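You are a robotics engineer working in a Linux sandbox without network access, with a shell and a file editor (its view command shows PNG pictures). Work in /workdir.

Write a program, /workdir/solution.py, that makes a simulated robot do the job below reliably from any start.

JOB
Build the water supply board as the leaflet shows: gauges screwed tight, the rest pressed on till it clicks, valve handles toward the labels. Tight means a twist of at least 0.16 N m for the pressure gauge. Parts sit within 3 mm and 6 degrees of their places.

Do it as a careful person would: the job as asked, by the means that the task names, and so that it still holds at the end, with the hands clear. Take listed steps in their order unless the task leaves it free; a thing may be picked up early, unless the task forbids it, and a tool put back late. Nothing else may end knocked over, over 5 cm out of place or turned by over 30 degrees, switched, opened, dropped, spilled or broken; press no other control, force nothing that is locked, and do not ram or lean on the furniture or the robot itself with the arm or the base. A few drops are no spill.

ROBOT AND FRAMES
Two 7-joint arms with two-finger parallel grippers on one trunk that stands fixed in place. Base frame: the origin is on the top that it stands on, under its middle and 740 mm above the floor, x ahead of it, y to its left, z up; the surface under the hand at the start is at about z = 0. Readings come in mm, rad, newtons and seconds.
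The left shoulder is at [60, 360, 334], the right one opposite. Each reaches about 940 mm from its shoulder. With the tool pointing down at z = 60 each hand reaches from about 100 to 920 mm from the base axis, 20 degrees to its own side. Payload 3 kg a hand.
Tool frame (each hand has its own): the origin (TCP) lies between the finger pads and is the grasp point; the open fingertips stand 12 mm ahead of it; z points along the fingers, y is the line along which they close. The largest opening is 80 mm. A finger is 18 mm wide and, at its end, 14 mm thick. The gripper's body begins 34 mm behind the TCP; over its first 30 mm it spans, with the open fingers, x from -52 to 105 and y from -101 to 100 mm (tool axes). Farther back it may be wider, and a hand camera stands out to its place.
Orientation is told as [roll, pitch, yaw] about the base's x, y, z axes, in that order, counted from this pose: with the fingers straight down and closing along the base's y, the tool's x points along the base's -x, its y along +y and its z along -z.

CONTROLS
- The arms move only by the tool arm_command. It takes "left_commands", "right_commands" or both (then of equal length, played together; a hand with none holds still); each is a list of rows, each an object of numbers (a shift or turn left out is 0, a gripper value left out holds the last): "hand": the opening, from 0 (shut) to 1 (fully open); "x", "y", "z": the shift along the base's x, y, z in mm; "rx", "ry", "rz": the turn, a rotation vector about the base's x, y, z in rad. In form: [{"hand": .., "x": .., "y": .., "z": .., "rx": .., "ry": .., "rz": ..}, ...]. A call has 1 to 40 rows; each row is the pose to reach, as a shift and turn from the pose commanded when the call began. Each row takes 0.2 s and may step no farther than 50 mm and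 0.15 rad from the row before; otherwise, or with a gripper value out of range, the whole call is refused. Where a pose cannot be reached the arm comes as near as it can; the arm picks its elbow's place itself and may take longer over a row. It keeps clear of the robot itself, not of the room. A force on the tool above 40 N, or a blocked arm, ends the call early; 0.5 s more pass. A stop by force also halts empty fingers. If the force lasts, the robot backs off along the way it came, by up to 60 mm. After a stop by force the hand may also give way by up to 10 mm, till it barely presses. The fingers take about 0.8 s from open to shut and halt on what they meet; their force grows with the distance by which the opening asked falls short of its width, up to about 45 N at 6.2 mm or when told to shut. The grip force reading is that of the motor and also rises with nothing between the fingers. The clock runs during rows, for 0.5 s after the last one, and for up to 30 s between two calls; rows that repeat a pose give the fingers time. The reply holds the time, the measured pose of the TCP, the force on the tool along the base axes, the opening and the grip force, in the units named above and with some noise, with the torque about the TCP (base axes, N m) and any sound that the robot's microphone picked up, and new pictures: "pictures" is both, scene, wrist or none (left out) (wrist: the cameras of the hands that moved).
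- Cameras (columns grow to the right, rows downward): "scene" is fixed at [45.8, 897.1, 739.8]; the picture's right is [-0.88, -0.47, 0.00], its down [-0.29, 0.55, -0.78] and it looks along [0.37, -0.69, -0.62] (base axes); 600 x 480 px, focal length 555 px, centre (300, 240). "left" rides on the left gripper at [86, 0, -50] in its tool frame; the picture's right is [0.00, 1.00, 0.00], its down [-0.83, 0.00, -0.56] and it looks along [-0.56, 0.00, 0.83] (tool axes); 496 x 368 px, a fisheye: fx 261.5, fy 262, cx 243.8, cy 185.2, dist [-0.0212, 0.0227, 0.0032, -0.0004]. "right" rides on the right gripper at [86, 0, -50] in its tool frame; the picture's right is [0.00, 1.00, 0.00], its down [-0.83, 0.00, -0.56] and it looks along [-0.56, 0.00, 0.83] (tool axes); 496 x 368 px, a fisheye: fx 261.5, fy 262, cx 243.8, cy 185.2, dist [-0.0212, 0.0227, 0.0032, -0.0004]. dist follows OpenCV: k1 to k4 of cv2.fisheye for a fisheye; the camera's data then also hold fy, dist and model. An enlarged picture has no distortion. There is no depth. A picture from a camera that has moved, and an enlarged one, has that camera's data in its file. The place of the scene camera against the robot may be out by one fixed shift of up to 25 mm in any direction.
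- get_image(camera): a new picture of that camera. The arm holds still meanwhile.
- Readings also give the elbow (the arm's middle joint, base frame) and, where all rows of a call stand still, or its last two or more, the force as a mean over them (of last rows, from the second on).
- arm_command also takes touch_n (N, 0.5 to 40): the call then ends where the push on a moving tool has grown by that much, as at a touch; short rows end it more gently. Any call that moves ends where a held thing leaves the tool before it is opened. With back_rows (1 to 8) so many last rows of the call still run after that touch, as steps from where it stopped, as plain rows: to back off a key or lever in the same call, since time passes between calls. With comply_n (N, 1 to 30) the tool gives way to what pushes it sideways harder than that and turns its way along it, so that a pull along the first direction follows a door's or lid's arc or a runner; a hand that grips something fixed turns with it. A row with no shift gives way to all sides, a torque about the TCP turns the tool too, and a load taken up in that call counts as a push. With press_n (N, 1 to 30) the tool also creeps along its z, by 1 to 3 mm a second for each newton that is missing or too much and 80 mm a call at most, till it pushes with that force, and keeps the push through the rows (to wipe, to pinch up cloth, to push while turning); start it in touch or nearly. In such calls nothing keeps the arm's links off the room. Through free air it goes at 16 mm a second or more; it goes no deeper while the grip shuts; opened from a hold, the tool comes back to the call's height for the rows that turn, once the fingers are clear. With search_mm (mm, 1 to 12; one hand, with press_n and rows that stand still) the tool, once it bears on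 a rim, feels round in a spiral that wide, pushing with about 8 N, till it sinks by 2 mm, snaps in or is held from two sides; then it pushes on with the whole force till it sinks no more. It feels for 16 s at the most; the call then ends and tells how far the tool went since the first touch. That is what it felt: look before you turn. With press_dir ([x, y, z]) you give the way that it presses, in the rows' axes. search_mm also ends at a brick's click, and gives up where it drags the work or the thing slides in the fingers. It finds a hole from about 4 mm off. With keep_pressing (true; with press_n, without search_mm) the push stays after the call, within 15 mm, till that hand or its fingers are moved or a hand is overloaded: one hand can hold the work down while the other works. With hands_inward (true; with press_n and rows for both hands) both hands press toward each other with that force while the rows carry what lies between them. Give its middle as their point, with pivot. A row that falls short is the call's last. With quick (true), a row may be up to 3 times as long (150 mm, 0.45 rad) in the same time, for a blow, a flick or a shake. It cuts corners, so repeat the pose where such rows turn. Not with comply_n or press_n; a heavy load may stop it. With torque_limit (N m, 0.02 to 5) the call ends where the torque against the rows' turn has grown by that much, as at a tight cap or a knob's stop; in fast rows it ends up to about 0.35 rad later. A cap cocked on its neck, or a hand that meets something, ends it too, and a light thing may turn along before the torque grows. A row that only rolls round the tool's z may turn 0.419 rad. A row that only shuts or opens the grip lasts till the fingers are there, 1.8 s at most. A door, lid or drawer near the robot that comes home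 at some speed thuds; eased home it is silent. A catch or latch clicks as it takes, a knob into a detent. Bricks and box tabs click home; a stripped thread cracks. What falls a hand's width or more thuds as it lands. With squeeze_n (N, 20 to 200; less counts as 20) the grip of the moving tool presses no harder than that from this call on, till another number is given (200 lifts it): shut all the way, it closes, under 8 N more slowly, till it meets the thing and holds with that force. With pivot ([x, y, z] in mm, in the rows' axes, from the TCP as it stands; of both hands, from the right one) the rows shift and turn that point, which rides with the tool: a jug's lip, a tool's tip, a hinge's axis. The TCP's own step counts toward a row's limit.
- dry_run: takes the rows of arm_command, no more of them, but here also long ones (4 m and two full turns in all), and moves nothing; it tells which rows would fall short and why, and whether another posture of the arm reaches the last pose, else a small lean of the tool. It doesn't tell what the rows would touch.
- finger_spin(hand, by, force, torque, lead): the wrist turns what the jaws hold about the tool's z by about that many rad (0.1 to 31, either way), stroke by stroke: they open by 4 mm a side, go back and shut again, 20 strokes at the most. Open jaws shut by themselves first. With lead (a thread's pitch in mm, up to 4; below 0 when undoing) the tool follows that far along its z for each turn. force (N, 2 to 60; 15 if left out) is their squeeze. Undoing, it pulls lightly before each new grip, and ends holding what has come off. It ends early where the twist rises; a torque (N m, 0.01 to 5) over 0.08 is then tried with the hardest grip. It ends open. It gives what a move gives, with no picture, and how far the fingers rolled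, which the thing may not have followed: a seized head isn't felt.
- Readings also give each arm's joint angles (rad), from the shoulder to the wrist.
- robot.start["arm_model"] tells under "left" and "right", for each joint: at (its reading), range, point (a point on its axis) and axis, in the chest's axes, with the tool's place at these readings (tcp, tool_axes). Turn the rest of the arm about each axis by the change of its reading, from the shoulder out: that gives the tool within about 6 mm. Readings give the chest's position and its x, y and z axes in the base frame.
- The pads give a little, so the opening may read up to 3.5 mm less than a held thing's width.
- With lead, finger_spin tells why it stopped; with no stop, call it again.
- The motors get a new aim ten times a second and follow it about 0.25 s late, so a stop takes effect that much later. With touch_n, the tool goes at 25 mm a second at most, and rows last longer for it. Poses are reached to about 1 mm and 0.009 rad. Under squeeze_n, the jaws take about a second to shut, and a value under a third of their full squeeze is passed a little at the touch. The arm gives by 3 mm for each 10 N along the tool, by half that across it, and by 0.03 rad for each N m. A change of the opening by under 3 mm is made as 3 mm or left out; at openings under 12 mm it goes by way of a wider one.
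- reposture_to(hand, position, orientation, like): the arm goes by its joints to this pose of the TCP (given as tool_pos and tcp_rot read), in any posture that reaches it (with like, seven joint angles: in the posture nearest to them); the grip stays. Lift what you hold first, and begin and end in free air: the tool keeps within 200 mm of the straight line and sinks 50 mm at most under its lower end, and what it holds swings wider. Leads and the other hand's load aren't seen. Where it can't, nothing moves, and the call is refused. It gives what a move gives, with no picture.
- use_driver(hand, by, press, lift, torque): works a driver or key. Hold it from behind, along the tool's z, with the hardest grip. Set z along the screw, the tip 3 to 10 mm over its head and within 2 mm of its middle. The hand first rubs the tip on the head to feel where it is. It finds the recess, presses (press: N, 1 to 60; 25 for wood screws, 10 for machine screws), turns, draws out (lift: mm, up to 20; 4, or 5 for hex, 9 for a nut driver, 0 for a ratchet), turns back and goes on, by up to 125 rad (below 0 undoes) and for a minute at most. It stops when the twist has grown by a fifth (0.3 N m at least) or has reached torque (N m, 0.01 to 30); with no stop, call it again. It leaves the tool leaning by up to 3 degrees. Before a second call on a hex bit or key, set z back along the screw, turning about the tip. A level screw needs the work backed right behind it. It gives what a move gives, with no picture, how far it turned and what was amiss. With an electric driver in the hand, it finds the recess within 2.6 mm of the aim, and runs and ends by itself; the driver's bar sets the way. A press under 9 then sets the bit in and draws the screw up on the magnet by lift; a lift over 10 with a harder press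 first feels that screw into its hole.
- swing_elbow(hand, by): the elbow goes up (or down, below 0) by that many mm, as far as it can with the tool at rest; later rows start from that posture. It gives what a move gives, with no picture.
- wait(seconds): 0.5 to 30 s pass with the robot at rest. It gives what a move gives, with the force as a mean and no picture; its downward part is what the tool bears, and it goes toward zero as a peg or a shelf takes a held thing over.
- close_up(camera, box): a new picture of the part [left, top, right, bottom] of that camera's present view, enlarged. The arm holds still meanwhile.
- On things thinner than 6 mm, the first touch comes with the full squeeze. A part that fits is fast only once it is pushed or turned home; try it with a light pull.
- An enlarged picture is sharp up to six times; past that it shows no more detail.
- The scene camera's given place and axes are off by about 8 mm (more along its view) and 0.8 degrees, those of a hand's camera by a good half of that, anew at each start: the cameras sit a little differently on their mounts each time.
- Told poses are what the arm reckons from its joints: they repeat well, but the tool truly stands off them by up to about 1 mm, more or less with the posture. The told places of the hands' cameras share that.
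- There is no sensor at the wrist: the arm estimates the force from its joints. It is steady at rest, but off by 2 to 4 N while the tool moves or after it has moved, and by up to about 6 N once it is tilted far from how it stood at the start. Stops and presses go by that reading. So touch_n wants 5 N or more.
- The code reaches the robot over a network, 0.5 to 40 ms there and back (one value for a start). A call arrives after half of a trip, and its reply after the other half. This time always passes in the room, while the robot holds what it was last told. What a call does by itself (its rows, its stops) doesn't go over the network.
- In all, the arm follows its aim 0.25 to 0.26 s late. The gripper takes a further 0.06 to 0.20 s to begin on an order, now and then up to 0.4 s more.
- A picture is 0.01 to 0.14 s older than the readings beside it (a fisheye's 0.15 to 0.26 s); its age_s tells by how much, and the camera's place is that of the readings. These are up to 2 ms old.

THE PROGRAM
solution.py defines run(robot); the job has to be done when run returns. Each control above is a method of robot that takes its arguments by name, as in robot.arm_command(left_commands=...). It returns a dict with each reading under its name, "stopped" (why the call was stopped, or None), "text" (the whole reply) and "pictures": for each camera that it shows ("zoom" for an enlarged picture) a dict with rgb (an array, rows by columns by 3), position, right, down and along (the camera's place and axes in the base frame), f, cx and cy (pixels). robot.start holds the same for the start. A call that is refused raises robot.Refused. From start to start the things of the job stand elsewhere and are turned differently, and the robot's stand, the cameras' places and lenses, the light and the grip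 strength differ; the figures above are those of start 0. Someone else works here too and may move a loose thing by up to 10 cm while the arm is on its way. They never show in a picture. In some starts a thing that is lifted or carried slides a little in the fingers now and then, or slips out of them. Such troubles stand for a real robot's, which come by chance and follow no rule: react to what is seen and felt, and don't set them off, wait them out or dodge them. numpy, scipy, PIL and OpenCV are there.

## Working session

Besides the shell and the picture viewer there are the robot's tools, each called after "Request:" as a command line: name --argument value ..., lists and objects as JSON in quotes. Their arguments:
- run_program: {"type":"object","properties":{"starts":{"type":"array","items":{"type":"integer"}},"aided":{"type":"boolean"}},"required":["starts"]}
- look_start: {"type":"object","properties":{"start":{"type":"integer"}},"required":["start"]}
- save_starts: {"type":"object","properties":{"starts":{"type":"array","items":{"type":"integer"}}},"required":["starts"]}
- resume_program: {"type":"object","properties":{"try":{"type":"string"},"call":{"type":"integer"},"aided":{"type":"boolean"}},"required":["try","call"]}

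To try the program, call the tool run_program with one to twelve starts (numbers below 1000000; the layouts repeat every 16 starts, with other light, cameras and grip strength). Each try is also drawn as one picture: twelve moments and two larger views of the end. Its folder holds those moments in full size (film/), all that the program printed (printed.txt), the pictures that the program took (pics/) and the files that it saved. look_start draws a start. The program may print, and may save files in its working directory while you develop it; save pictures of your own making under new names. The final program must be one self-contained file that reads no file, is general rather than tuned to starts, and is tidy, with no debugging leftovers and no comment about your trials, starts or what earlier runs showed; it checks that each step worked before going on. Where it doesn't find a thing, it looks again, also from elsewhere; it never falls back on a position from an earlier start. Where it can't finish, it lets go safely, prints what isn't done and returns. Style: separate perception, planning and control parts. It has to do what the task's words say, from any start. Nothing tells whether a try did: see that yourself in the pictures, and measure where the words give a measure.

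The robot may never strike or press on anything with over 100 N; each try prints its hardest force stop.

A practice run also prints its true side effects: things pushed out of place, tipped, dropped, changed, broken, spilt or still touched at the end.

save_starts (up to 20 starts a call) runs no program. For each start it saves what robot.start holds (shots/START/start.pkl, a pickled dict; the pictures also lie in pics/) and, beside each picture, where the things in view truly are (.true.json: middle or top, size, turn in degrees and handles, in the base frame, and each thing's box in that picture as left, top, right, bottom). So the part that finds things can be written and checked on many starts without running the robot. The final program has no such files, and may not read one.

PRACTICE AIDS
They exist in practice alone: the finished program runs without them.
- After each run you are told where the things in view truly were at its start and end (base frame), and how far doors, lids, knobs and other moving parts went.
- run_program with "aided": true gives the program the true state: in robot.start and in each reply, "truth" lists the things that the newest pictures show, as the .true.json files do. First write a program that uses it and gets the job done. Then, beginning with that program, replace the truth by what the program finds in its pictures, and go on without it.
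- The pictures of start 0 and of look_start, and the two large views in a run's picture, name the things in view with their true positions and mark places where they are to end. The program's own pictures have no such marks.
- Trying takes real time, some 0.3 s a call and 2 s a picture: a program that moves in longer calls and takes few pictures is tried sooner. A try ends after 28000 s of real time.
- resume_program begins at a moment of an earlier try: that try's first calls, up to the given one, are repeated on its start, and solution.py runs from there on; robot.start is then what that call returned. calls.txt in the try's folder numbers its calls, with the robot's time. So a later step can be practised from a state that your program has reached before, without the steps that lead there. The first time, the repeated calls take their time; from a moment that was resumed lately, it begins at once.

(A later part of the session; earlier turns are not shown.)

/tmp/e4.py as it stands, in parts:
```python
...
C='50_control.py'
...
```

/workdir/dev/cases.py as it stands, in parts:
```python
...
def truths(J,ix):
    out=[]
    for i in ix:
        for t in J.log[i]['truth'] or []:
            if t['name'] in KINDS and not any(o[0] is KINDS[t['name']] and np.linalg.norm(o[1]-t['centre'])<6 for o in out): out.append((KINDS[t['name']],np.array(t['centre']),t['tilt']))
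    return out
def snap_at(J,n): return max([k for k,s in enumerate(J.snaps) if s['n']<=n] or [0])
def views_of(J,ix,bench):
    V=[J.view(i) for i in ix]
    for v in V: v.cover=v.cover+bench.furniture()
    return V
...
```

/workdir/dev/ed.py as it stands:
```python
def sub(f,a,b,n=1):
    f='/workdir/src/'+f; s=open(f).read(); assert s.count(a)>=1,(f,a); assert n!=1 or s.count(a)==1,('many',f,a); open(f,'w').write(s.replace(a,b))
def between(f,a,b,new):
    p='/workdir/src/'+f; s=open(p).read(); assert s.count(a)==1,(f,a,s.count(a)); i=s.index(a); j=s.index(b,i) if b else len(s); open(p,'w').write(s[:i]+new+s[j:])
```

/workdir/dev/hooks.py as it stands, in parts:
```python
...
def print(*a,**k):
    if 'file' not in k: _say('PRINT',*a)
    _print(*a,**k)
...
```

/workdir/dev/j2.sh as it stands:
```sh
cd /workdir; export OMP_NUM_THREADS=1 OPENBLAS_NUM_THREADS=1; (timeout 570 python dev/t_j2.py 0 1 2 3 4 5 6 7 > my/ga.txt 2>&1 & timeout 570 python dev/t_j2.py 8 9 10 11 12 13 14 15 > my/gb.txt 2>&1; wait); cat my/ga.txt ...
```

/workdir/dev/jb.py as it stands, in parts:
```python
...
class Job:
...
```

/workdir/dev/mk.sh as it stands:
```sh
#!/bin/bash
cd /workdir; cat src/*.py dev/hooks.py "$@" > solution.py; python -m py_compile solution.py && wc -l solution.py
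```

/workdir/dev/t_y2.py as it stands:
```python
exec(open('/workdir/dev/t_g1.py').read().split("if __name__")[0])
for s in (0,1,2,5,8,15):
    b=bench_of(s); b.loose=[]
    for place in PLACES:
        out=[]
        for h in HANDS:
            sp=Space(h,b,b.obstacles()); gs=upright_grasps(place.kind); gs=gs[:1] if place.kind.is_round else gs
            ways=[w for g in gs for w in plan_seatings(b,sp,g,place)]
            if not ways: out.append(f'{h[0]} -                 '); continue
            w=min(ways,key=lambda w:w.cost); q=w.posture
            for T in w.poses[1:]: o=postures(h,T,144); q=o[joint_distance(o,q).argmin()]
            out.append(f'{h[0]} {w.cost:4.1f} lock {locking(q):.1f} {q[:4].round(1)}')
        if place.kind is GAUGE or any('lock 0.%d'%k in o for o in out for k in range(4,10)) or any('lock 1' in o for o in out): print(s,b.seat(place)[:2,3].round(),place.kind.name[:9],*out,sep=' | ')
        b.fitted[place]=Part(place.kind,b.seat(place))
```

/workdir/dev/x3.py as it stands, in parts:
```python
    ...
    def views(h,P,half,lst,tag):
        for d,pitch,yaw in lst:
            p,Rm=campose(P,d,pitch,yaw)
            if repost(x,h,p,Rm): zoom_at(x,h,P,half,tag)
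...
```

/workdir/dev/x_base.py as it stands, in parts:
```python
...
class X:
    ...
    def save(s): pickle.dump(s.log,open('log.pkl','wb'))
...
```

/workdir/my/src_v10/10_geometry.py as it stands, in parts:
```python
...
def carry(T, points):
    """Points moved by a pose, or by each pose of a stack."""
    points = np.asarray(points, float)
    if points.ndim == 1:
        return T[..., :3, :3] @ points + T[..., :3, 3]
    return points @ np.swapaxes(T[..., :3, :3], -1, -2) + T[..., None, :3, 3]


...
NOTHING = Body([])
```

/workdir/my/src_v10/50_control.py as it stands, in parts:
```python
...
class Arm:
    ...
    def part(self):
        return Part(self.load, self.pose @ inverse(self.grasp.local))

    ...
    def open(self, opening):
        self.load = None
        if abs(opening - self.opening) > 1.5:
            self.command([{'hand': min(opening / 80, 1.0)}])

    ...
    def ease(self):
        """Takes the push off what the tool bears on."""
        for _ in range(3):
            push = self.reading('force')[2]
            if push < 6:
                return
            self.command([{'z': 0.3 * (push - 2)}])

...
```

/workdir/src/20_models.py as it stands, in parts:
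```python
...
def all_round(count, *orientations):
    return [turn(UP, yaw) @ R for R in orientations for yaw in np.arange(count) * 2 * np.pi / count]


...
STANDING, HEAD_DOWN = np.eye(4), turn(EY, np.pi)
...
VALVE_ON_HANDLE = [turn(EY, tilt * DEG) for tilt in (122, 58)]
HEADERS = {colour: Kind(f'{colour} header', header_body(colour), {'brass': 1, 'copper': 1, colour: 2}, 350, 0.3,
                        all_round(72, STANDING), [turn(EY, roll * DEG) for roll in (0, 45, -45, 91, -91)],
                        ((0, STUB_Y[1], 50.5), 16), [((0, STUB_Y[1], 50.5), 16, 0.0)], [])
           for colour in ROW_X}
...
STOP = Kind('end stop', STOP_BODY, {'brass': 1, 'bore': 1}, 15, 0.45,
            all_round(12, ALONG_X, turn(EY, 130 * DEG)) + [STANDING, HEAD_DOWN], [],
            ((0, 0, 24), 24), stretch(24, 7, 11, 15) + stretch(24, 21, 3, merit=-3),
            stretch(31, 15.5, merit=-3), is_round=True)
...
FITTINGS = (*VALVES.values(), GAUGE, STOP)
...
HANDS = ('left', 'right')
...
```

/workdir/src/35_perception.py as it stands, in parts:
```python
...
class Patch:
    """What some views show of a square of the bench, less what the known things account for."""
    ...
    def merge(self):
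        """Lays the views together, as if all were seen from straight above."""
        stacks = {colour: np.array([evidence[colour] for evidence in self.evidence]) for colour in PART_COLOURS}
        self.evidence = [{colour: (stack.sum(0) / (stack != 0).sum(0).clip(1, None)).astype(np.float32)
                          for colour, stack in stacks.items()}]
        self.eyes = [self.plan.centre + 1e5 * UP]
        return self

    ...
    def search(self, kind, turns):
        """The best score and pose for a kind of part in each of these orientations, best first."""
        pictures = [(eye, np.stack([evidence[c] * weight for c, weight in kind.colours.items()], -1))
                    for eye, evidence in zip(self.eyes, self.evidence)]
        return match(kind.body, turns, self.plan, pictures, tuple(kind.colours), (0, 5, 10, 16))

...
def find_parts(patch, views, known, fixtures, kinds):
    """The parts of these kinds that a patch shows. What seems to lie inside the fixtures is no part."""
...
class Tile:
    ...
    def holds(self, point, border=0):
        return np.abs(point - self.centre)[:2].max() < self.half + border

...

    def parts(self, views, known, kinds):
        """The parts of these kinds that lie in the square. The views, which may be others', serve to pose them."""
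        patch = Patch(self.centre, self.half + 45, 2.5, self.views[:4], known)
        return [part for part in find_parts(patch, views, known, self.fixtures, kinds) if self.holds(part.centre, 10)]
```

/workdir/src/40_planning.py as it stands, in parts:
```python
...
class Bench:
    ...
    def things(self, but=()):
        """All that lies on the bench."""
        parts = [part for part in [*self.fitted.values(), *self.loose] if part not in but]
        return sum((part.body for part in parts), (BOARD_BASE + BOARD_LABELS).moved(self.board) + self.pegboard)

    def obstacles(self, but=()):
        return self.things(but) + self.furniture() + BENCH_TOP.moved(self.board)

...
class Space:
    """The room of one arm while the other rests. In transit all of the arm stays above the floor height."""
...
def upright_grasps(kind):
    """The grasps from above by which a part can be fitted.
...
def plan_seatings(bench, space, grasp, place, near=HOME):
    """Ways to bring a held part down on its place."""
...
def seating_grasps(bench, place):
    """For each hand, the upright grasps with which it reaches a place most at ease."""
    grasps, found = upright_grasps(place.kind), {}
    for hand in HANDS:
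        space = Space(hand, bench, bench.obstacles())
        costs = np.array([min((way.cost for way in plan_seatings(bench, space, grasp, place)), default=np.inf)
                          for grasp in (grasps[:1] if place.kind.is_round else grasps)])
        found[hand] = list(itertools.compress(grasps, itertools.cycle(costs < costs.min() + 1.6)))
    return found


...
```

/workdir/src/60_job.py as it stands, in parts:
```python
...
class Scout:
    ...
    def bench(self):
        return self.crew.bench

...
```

View /workdir/my/z1.png

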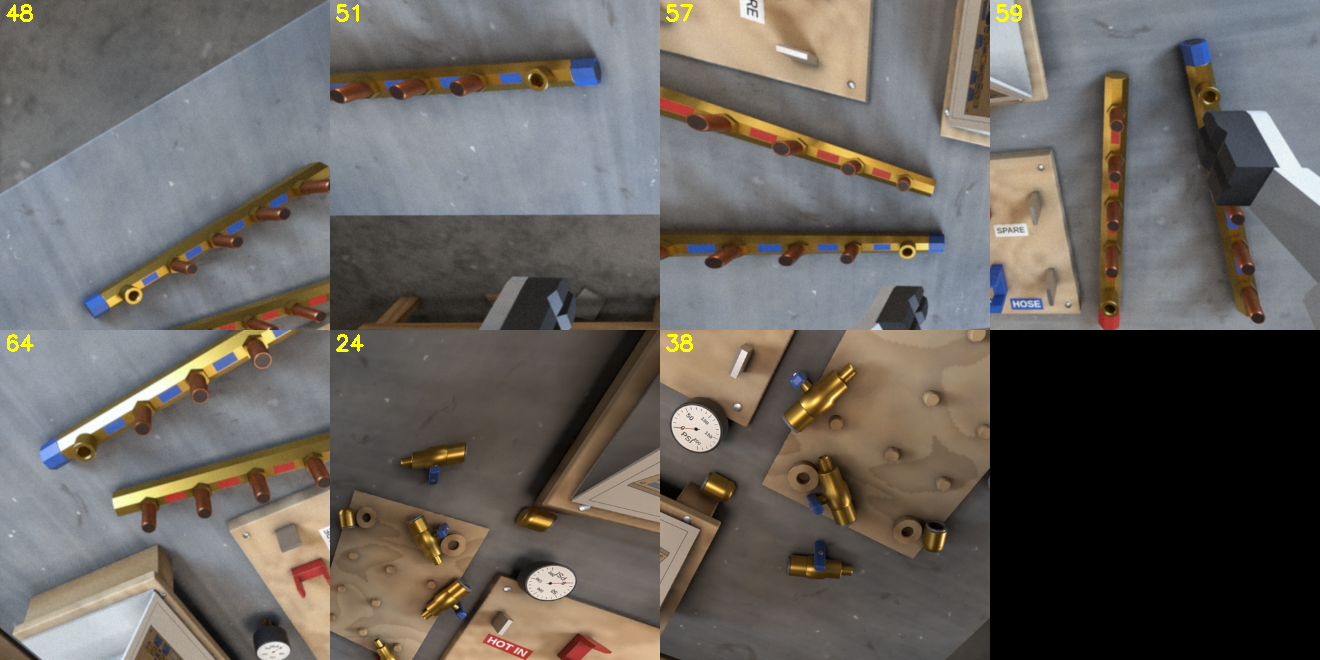

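```bash
cd /workdir; export OMP_NUM_THREADS=1 OPENBLAS_NUM_THREADS=1; cat > dev/t_z2.py <<'E'
import sys; exec(open('/workdir/dev/cases.py').read())
from PIL import Image
for run in sys.argv[1:]:
    J=Job(run); S=J.surveys[0]; ix=[i for _,t in S['tiles'] for i in t]; bench=J.bench(snap_at(J,J.log[ix[0]]['n'])); bench.loose=[]; bench.fitted={}; bench.pegboard=NOTHING
    V=views_of(J,ix,bench); C=np.array([c for c,_ in S['tiles']]); m=(C.min(0)+C.max(0))/2
    P=Patch(m,np.abs(C-m).max()+200,5,V,bench.things()).merge()
    tr=[(k.name,c) for k,c,t in truths(J,ix) if k not in FITTINGS]
    print(run,tr)
    for k in HEADERS.values():
        r=P.search(k,k.rests); print('  ',k.name,[(round(s),carry(T,k.middle).round().tolist()) for s,T in r[:2]])
    e=P.evidence[0]
    im=np.stack([np.maximum(e['brass'],e['red']),np.maximum(e['brass'],e['copper']),e['blue']],-1)
    Image.fromarray(cv2.resize(((im+0.4)*255).clip(0,255).astype(np.uint8),None,fx=3,fy=3,interpolation=0)).save('/workdir/my/z2_%s.png'%run)
E
timeout 500 python dev/t_z2.py 037_start59 037_start62 037_start45 037_start40 037_start56 037_start72 037_start73 037_start77 037_start63 037_start46 037_start48 037_start79
```

```text
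037_start59 [('blue header', array([ 395., -411.,   32.])), ('red header', array([ 370., -277.,   32.]))]
   blue header [(338, [390.0, -410.0, 32.0]), (180, [625.0, 80.0, 32.0])]
   red header [(1738, [370.0, -275.0, 32.0]), (440, [390.0, -280.0, 32.0])]
037_start62 [('blue header', array([ 457., -470.,   32.])), ('red header', array([ 455., -359.,   32.]))]
   blue header [(1336, [460.0, -469.0, 32.0]), (157, [625.0, -59.0, 32.0])]
   red header [(1435, [455.0, -359.0, 32.0]), (1164, [455.0, -359.0, 32.0])]
037_start45 []
   blue header [(1625, [200.0, -505.0, 32.0]), (987, [200.0, -505.0, 32.0])]
   red header [(1695, [425.0, -380.0, 32.0]), (580, [425.0, -385.0, 32.0])]
037_start40 [('blue header', array([ 533., -352.,   32.])), ('red header', array([ 325., -196.,   32.]))]
   blue header [(855, [530.0, -350.0, 32.0]), (268, [530.0, -350.0, 32.0])]
   red header [(1747, [330.0, -195.0, 32.0]), (533, [325.0, -200.0, 32.0])]
037_start56 [('blue header', array([ 533., -352.,   32.])), ('red header', array([ 325., -196.,   32.]))]
   blue header [(1081, [530.0, -350.0, 32.0]), (311, [530.0, -350.0, 32.0])]
   red header [(1424, [325.0, -200.0, 32.0]), (248, [325.0, -200.0, 32.0])]
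037_start72 [('blue header', array([ 533., -352.,   32.])), ('red header', array([ 325., -196.,   32.]))]
   blue header [(1266, [535.0, -355.0, 32.0]), (161, [535.0, -350.0, 32.0])]
   red header [(1864, [325.0, -200.0, 32.0]), (495, [345.0, -200.0, 32.0])]
037_start73 [('blue header', array([ 454., -488.,   32.])), ('red header', array([ 385., -356.,   32.]))]
   blue header [(855, [455.0, -484.0, 32.0]), (413, [455.0, -489.0, 32.0])]
   red header [(1385, [385.0, -354.0, 32.0]), (872, [385.0, -359.0, 32.0])]
037_start77 []
   blue header [(1198, [195.0, -501.0, 32.0]), (857, [200.0, -501.0, 32.0])]
   red header [(1647, [425.0, -381.0, 32.0]), (310, [440.0, -381.0, 32.0])]
037_start63 [('blue header', array([ 317., -478.,   32.])), ('red header', array([ 358., -299.,   32.]))]
   blue header [(1449, [316.0, -475.0, 32.0]), (68, [316.0, -480.0, 32.0])]
   red header [(1672, [356.0, -300.0, 32.0]), (359, [361.0, -300.0, 32.0])]
037_start46 [('blue header', array([ 457., -471.,   32.])), ('red header', array([ 455., -359.,   32.]))]
   blue header [(1361, [460.0, -470.0, 32.0]), (166, [610.0, -210.0, 32.0])]
   red header [(1572, [460.0, -360.0, 32.0]), (1156, [455.0, -360.0, 32.0])]
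037_start48 [('blue header', array([ 452., -402.,   32.])), ('red header', array([ 364., -288.,   32.]))]
   blue header [(1266, [450.0, -400.0, 32.0]), (134, [625.0, 60.0, 32.0])]
   red header [(2021, [365.0, -290.0, 32.0]), (1551, [365.0, -285.0, 32.0])]
037_start79 [('blue header', array([ 317., -478.,   32.])), ('red header', array([ 358., -299.,   32.]))]
   blue header [(2099, [315.0, -480.0, 32.0]), (744, [315.0, -480.0, 32.0])]
   red header [(1980, [355.0, -300.0, 32.0]), (892, [355.0, -300.0, 32.0])]
```

View /workdir/my/z2_037_start59.png

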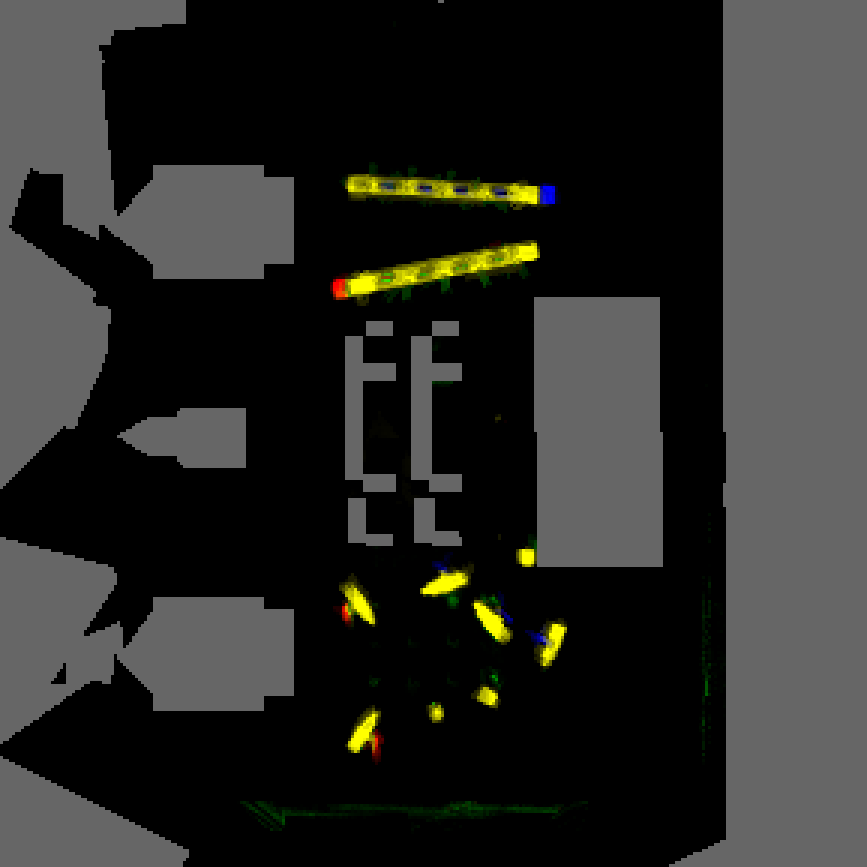

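```bash
cd /workdir; export OMP_NUM_THREADS=1 OPENBLAS_NUM_THREADS=1; python - <<'E'
exec(open('/workdir/dev/ed.py').read())
sub('20_models.py',"colour: 2}, 350, 0.3,\n                        all_round(72, STANDING)","colour: 2}, 200, 0.3,\n                        all_round(144, STANDING)")
between('35_perception.py',"    def parts(self, views, known, kinds):",None,'''    def parts(self, views, known, kinds):
        """The parts of these kinds that lie in the square, and those beside it that leave no doubt.

        The views, which may be others', serve to pose them. A valve cut off by the border would look like an end stop.
        """
        patch = Patch(self.centre, self.half + 45, 2.5, self.views[:4], known)
        return [part for part in find_parts(patch, views, known, self.fixtures, kinds)
                if self.holds(part.centre, 10) or (part.kind is not STOP and part.certainty > 0.6)]
''')
E
awk 'length>120' src/*.py; timeout 500 python dev/t_z2.py 037_start59 037_start40 037_start73 037_start77 | grep -v start; grep -n "rests" src/*.py | cut -c1-170
```

```text
   blue header [(646, [390.0, -410.0, 32.0]), (338, [390.0, -410.0, 32.0])]
   red header [(1738, [370.0, -275.0, 32.0]), (1547, [370.0, -280.0, 32.0])]
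   blue header [(1174, [530.0, -350.0, 32.0]), (855, [530.0, -350.0, 32.0])]
   red header [(1747, [330.0, -195.0, 32.0]), (1392, [330.0, -195.0, 32.0])]
   blue header [(1169, [455.0, -489.0, 32.0]), (855, [455.0, -484.0, 32.0])]
   red header [(1571, [385.0, -354.0, 32.0]), (1385, [385.0, -354.0, 32.0])]
   blue header [(1612, [200.0, -501.0, 32.0]), (1198, [195.0, -501.0, 32.0])]
   red header [(1647, [425.0, -381.0, 32.0]), (1309, [425.0, -381.0, 32.0])]
src/20_models.py:65:    and least_certainty by its outline. rests are the ways it comes to lie and leans the turns that may come
src/20_models.py:74:    rests: list
src/35_perception.py:183:    """Finds how a part rests near where it is thought to be. Returns None if the views don't bear it out."""
src/35_perception.py:187:    ranked = patch.search(kind, [pose(axes=part.pose[:3, :3]) @ lean for lean in kind.leans] or kind.rests)
src/35_perception.py:230:            score, T = patch.search(kind, kind.rests)[0]
src/40_planning.py:99:    """The room of one arm while the other rests. In transit all of the arm stays above the floor height."""
src/40_planning.py:575:    rests = kind.rests
src/40_planning.py:577:        rests = [rest @ turn(UP, heading(rest[2]) - heading(outward)) for rest in rests
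src/40_planning.py:579:    rest = max(rests, key=lambda rest: rest[2, :3] @ outward)
```

```bash
cd /workdir; export OMP_NUM_THREADS=1 OPENBLAS_NUM_THREADS=1; python - <<'E'
exec(open('/workdir/dev/ed.py').read())
between('40_planning.py',"def seating_grasps(bench, place):","@dataclass\nclass Pick",'''def seating_grasps(bench, place):
    """For each hand, the upright grasps with which it reaches a place most at ease; none if the other does so far
    better."""
    grasps, costs = upright_grasps(place.kind), {}
    for hand in HANDS:
        space = Space(hand, bench, bench.obstacles())
        costs[hand] = np.array([min((way.cost for way in plan_seatings(bench, space, grasp, place)), default=np.inf)
                                for grasp in (grasps[:1] if place.kind.is_round else grasps)])
    limit = np.min(list(costs.values())) + 3
    return {hand: list(itertools.compress(grasps, itertools.cycle(own < min(own.min() + 1.6, limit))))
            for hand, own in costs.items()}


''')
E
awk 'length>120' src/*.py; bash dev/j2.sh
```

```text
0 done 12 t 32 puts 3 calls 379 risk 219 len 10.3m | lift line:15/z70/116 meet swing:77/z125/163 put line:3/z68/103 put swing:6/z104/114 seat line:10/z156/192 seat swing:108/z146/201
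1 done 12 t 48 puts 3 calls 383 risk 251 len 11.5m | lift line:16/z75/143 meet swing:63/z124/204 put line:6/z80/127 put swing:23/z121/158 seat line:6/z146/164 seat swing:137/z148/198
Setback: no blue header could be gripped.
Setback: no blue header could be gripped.
2 done 6 t 136 puts 12 calls 379 risk 528 len 10.4m | lift line:13/z75/117 meet swing:19/z116/154 put line:8/z73/113 put swing:93/z146/253 seat line:2/z144/164 seat swing:393/z281/790
3 done 12 t 38 puts 1 calls 375 risk 228 len 9.1m | lift line:8/z70/117 meet swing:27/z115/160 put line:2/z71/103 put swing:5/z110/115 seat line:6/z146/164 seat swing:181/z152/243
4 done 12 t 46 puts 1 calls 390 risk 287 len 10.4m | lift line:10/z72/123 meet swing:54/z122/154 put line:0/z53/90 put swing:17/z130/158 seat line:6/z146/164 seat swing:200/z153/211
5 done 12 t 49 puts 2 calls 406 risk 297 len 14.7m | lift line:24/z73/117 meet swing:150/z126/178 put line:1/z66/103 put swing:17/z123/146 seat line:6/z146/164 seat swing:99/z138/171
6 done 12 t 39 puts 1 calls 357 risk 267 len 9.9m | lift line:12/z70/117 meet swing:44/z125/159 put line:0/z51/91 put swing:12/z117/141 seat line:6/z146/164 seat swing:194/z152/254
7 done 12 t 74 puts 4 calls 396 risk 393 len 12.3m | lift line:13/z70/116 meet swing:43/z115/153 put line:1/z59/96 put swing:37/z130/163 seat line:10/z156/192 seat swing:288/z159/244
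8 done 12 t 57 puts 4 calls 410 risk 239 len 12.0m | lift line:9/z69/122 meet swing:67/z126/189 put line:2/z61/103 put swing:23/z112/159 seat line:6/z146/164 seat swing:133/z145/222
9 done 12 t 96 puts 4 calls 459 risk 310 len 12.6m | lift line:13/z70/118 meet swing:45/z119/159 put line:2/z61/96 put swing:36/z128/191 seat line:6/z146/164 seat swing:208/z155/230
Setback: no blue header could be gripped.
Setback: no blue header could be gripped.
10 done 6 t 142 puts 12 calls 372 risk 775 len 13.3m | lift line:30/z81/122 meet swing:14/z116/153 put line:31/z84/119 put swing:243/z160/403 seat line:2/z144/164 seat swing:456/z287/840
11 done 12 t 45 puts 4 calls 389 risk 312 len 13.4m | lift line:16/z70/117 meet swing:122/z132/176 put line:4/z67/103 put swing:25/z118/156 seat line:10/z156/192 seat swing:136/z148/196
12 done 12 t 39 puts 2 calls 398 risk 287 len 13.8m | lift line:14/z73/117 meet swing:118/z128/209 put line:1/z71/104 put swing:18/z123/141 seat line:6/z146/164 seat swing:131/z145/187
13 done 12 t 47 puts 2 calls 393 risk 292 len 9.9m | lift line:9/z72/117 meet swing:42/z124/238 put line:3/z77/113 put swing:15/z125/147 seat line:6/z146/164 seat swing:216/z160/251
14 done 12 t 49 puts 4 calls 396 risk 222 len 10.8m | lift line:12/z70/117 meet swing:31/z115/153 put line:3/z66/107 put swing:13/z108/147 seat line:6/z146/164 seat swing:158/z143/210
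15 done 12 t 41 puts 1 calls 372 risk 238 len 9.1m | lift line:17/z73/122 meet swing:44/z126/186 put line:0/z54/90 put swing:25/z150/170 seat line:6/z146/164 seat swing:147/z156/237
```

```bash
cd /workdir; export OMP_NUM_THREADS=1 OPENBLAS_NUM_THREADS=1; python - <<'E'
exec(open('/workdir/dev/ed.py').read())
sub('40_planning.py','''    """For each hand, the upright grasps with which it reaches a place most at ease; none if the other does so far
    better."""''','''    """For each hand, the upright grasps with which it reaches a place most at ease.

    A fitting, which can be passed on, is left to the other hand if that is far more at ease.
    """''')
sub('40_planning.py',"    limit = np.min(list(costs.values())) + 3\n","    limit = np.min(list(costs.values())) + 3 if place.kind in FITTINGS else np.inf\n")
E
cat dev/lib.py | head -12; cat dev/t_j6.py; (timeout 570 python dev/t_j2.py 2 > my/ga.txt 2>&1 & timeout 570 python dev/t_j2.py 10 > my/gb.txt 2>&1; wait); cat my/ga.txt my/gb.txt | cut -c1-250; python dev/t_y2.py 2>&1 | grep header
```

```text
import glob,sys,pickle,time
sys.path.insert(0,'/workdir/dev')
for _f in sorted(glob.glob('/workdir/src/*.py')): exec(compile(open(_f).read(),_f,'exec'))
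from data import load
from sheet import sheet
np.set_printoptions(precision=2,suppress=True,linewidth=160)
def overlay(view,bodies,crop=None,size=400,others=None,gamma=.75,edges=True):
    """crop=(centre,half) in mm"""
    if crop is None: lo=np.zeros(2); k=size/view.size.max()
    else:
        r=crop[1]/view.grain(crop[0]); lo=view.project(np.array(crop[0],float))-r; k=size/(2*r)
    im=cv2.warpAffine(view.rgb,np.array([[k,0,-lo[0]*k],[0,k,-lo[1]*k]]),(size,size),flags=cv2.INTER_CUBIC)
import sys; A=sys.argv; sys.argv=A[:1]
exec(open('/workdir/dev/t_j2.py').read())
def tr(cls,name):
    f=getattr(cls,name)
    def g(self,*a,**k):
        print(name,*[f'{x.kind.name}{x.centre.round().tolist()}t{tilt_of(x.pose):.0f}' if isinstance(x,Part) else getattr(x,'name',getattr(x,'hand','')) for x in a]); r=f(self,*a,**k)
        if name=='put_down': print('  ->',PUTS[-1])
        if name=='pick_up': print('  ->',r and r.hand)
        return r
    setattr(cls,name,g)
for n in ('fetch','make_room','put_down','pick_up'): tr(Handler,n)
bench=bench_of(int(A[1])); print([(p.kind.name,p.centre.round().tolist()) for p in bench.loose])
f=Fitter(crew_for(bench),FScout()); f.build(); print(len(f.done))
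2 done 12 t 98 puts 5 calls 458 risk 368 len 13.2m | lift line:8/z69/117 meet swing:48/z122/225 put line:2/z65/113 put swing:32/z125/163 seat line:15/z162/192 seat swing:264/z171/367
10 done 12 t 85 puts 3 calls 432 risk 322 len 12.5m | lift line:12/z71/117 meet swing:43/z120/154 put line:2/z65/103 put swing:31/z122/148 seat line:15/z162/192 seat swing:221/z155/282
```

```bash
cd /workdir; export OMP_NUM_THREADS=1 OPENBLAS_NUM_THREADS=1; (timeout 570 python dev/t_r1.py 037_start59 037_start40 037_start79 > my/r1a.txt 2>&1 & timeout 570 python dev/t_r1.py 037_start45 037_start73 037_start48 037_start46 > my/r1b.txt 2>&1; wait); cut -c1-400 my/r1a.txt my/r1b.txt
```

```text
037_start59 survey 126s MISSED [] FALSE []
   examine 564 gauge [458. 161.  22.] MISSED [('end stop', [523.0, 201.0, 12.0], 90)] FALSE []
037_start40 survey 114s MISSED [] FALSE []
037_start79 survey 63s MISSED [] FALSE []
037_start45 no truth ['blue header [200, -506, 32] t0 c0.59', 'red header [424, -382, 32] t0 c0.71', 'end stop [197, 55, 12] t90 c0.51', 'end stop [190, 24, 12] t90 c0.68', 'gauge [486, -10, 24] t90 c0.39', 'red valve [126, 157, 15] t94 c0.74', 'blue valve [381, 153, 26] t74 c0.82', 'red valve [216, 255, 18] t94 c0.61', 'blue valve [624, 190, 15] t95 c0.64', 'gauge [477, 149, 31] t0 c0.48', 'end s
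037_start73 survey 94s MISSED [] FALSE []
   examine 464 gauge [469.  92.  24.] MISSED [] FALSE ['gauge [485, 77, 24] t90 c0.59']
   examine 537 end stop [634. 363.  12.] MISSED [] FALSE ['gauge [611, 275, 22] t180 c0.73', 'end stop [632, 365, 12] t90 c0.94']
   examine 600 end stop [585. 192.  12.] MISSED [] FALSE ['gauge [611, 275, 22] t180 c0.66', 'end stop [585, 192, 12] t90 c0.92']
   examine 636 end stop [ 410. -436.   12.] MISSED [] FALSE ['end stop [410, -434, 13] t93 c0.70']
   examine 696 gauge [529. 315.  22.] MISSED [] FALSE ['gauge [611, 276, 22] t180 c0.76']
037_start48 survey 97s MISSED [] FALSE []
037_start46 survey 91s MISSED [] FALSE []
```

```bash
cd /workdir; rm -rf my/src_v11; cp -r src my/src_v11; bash dev/mk.sh; df -h /workdir | tail -1; du -sh runs
```

```text
2772 solution.py
/dev/vda        252G   16G   66G  19% /
14G	runs
```

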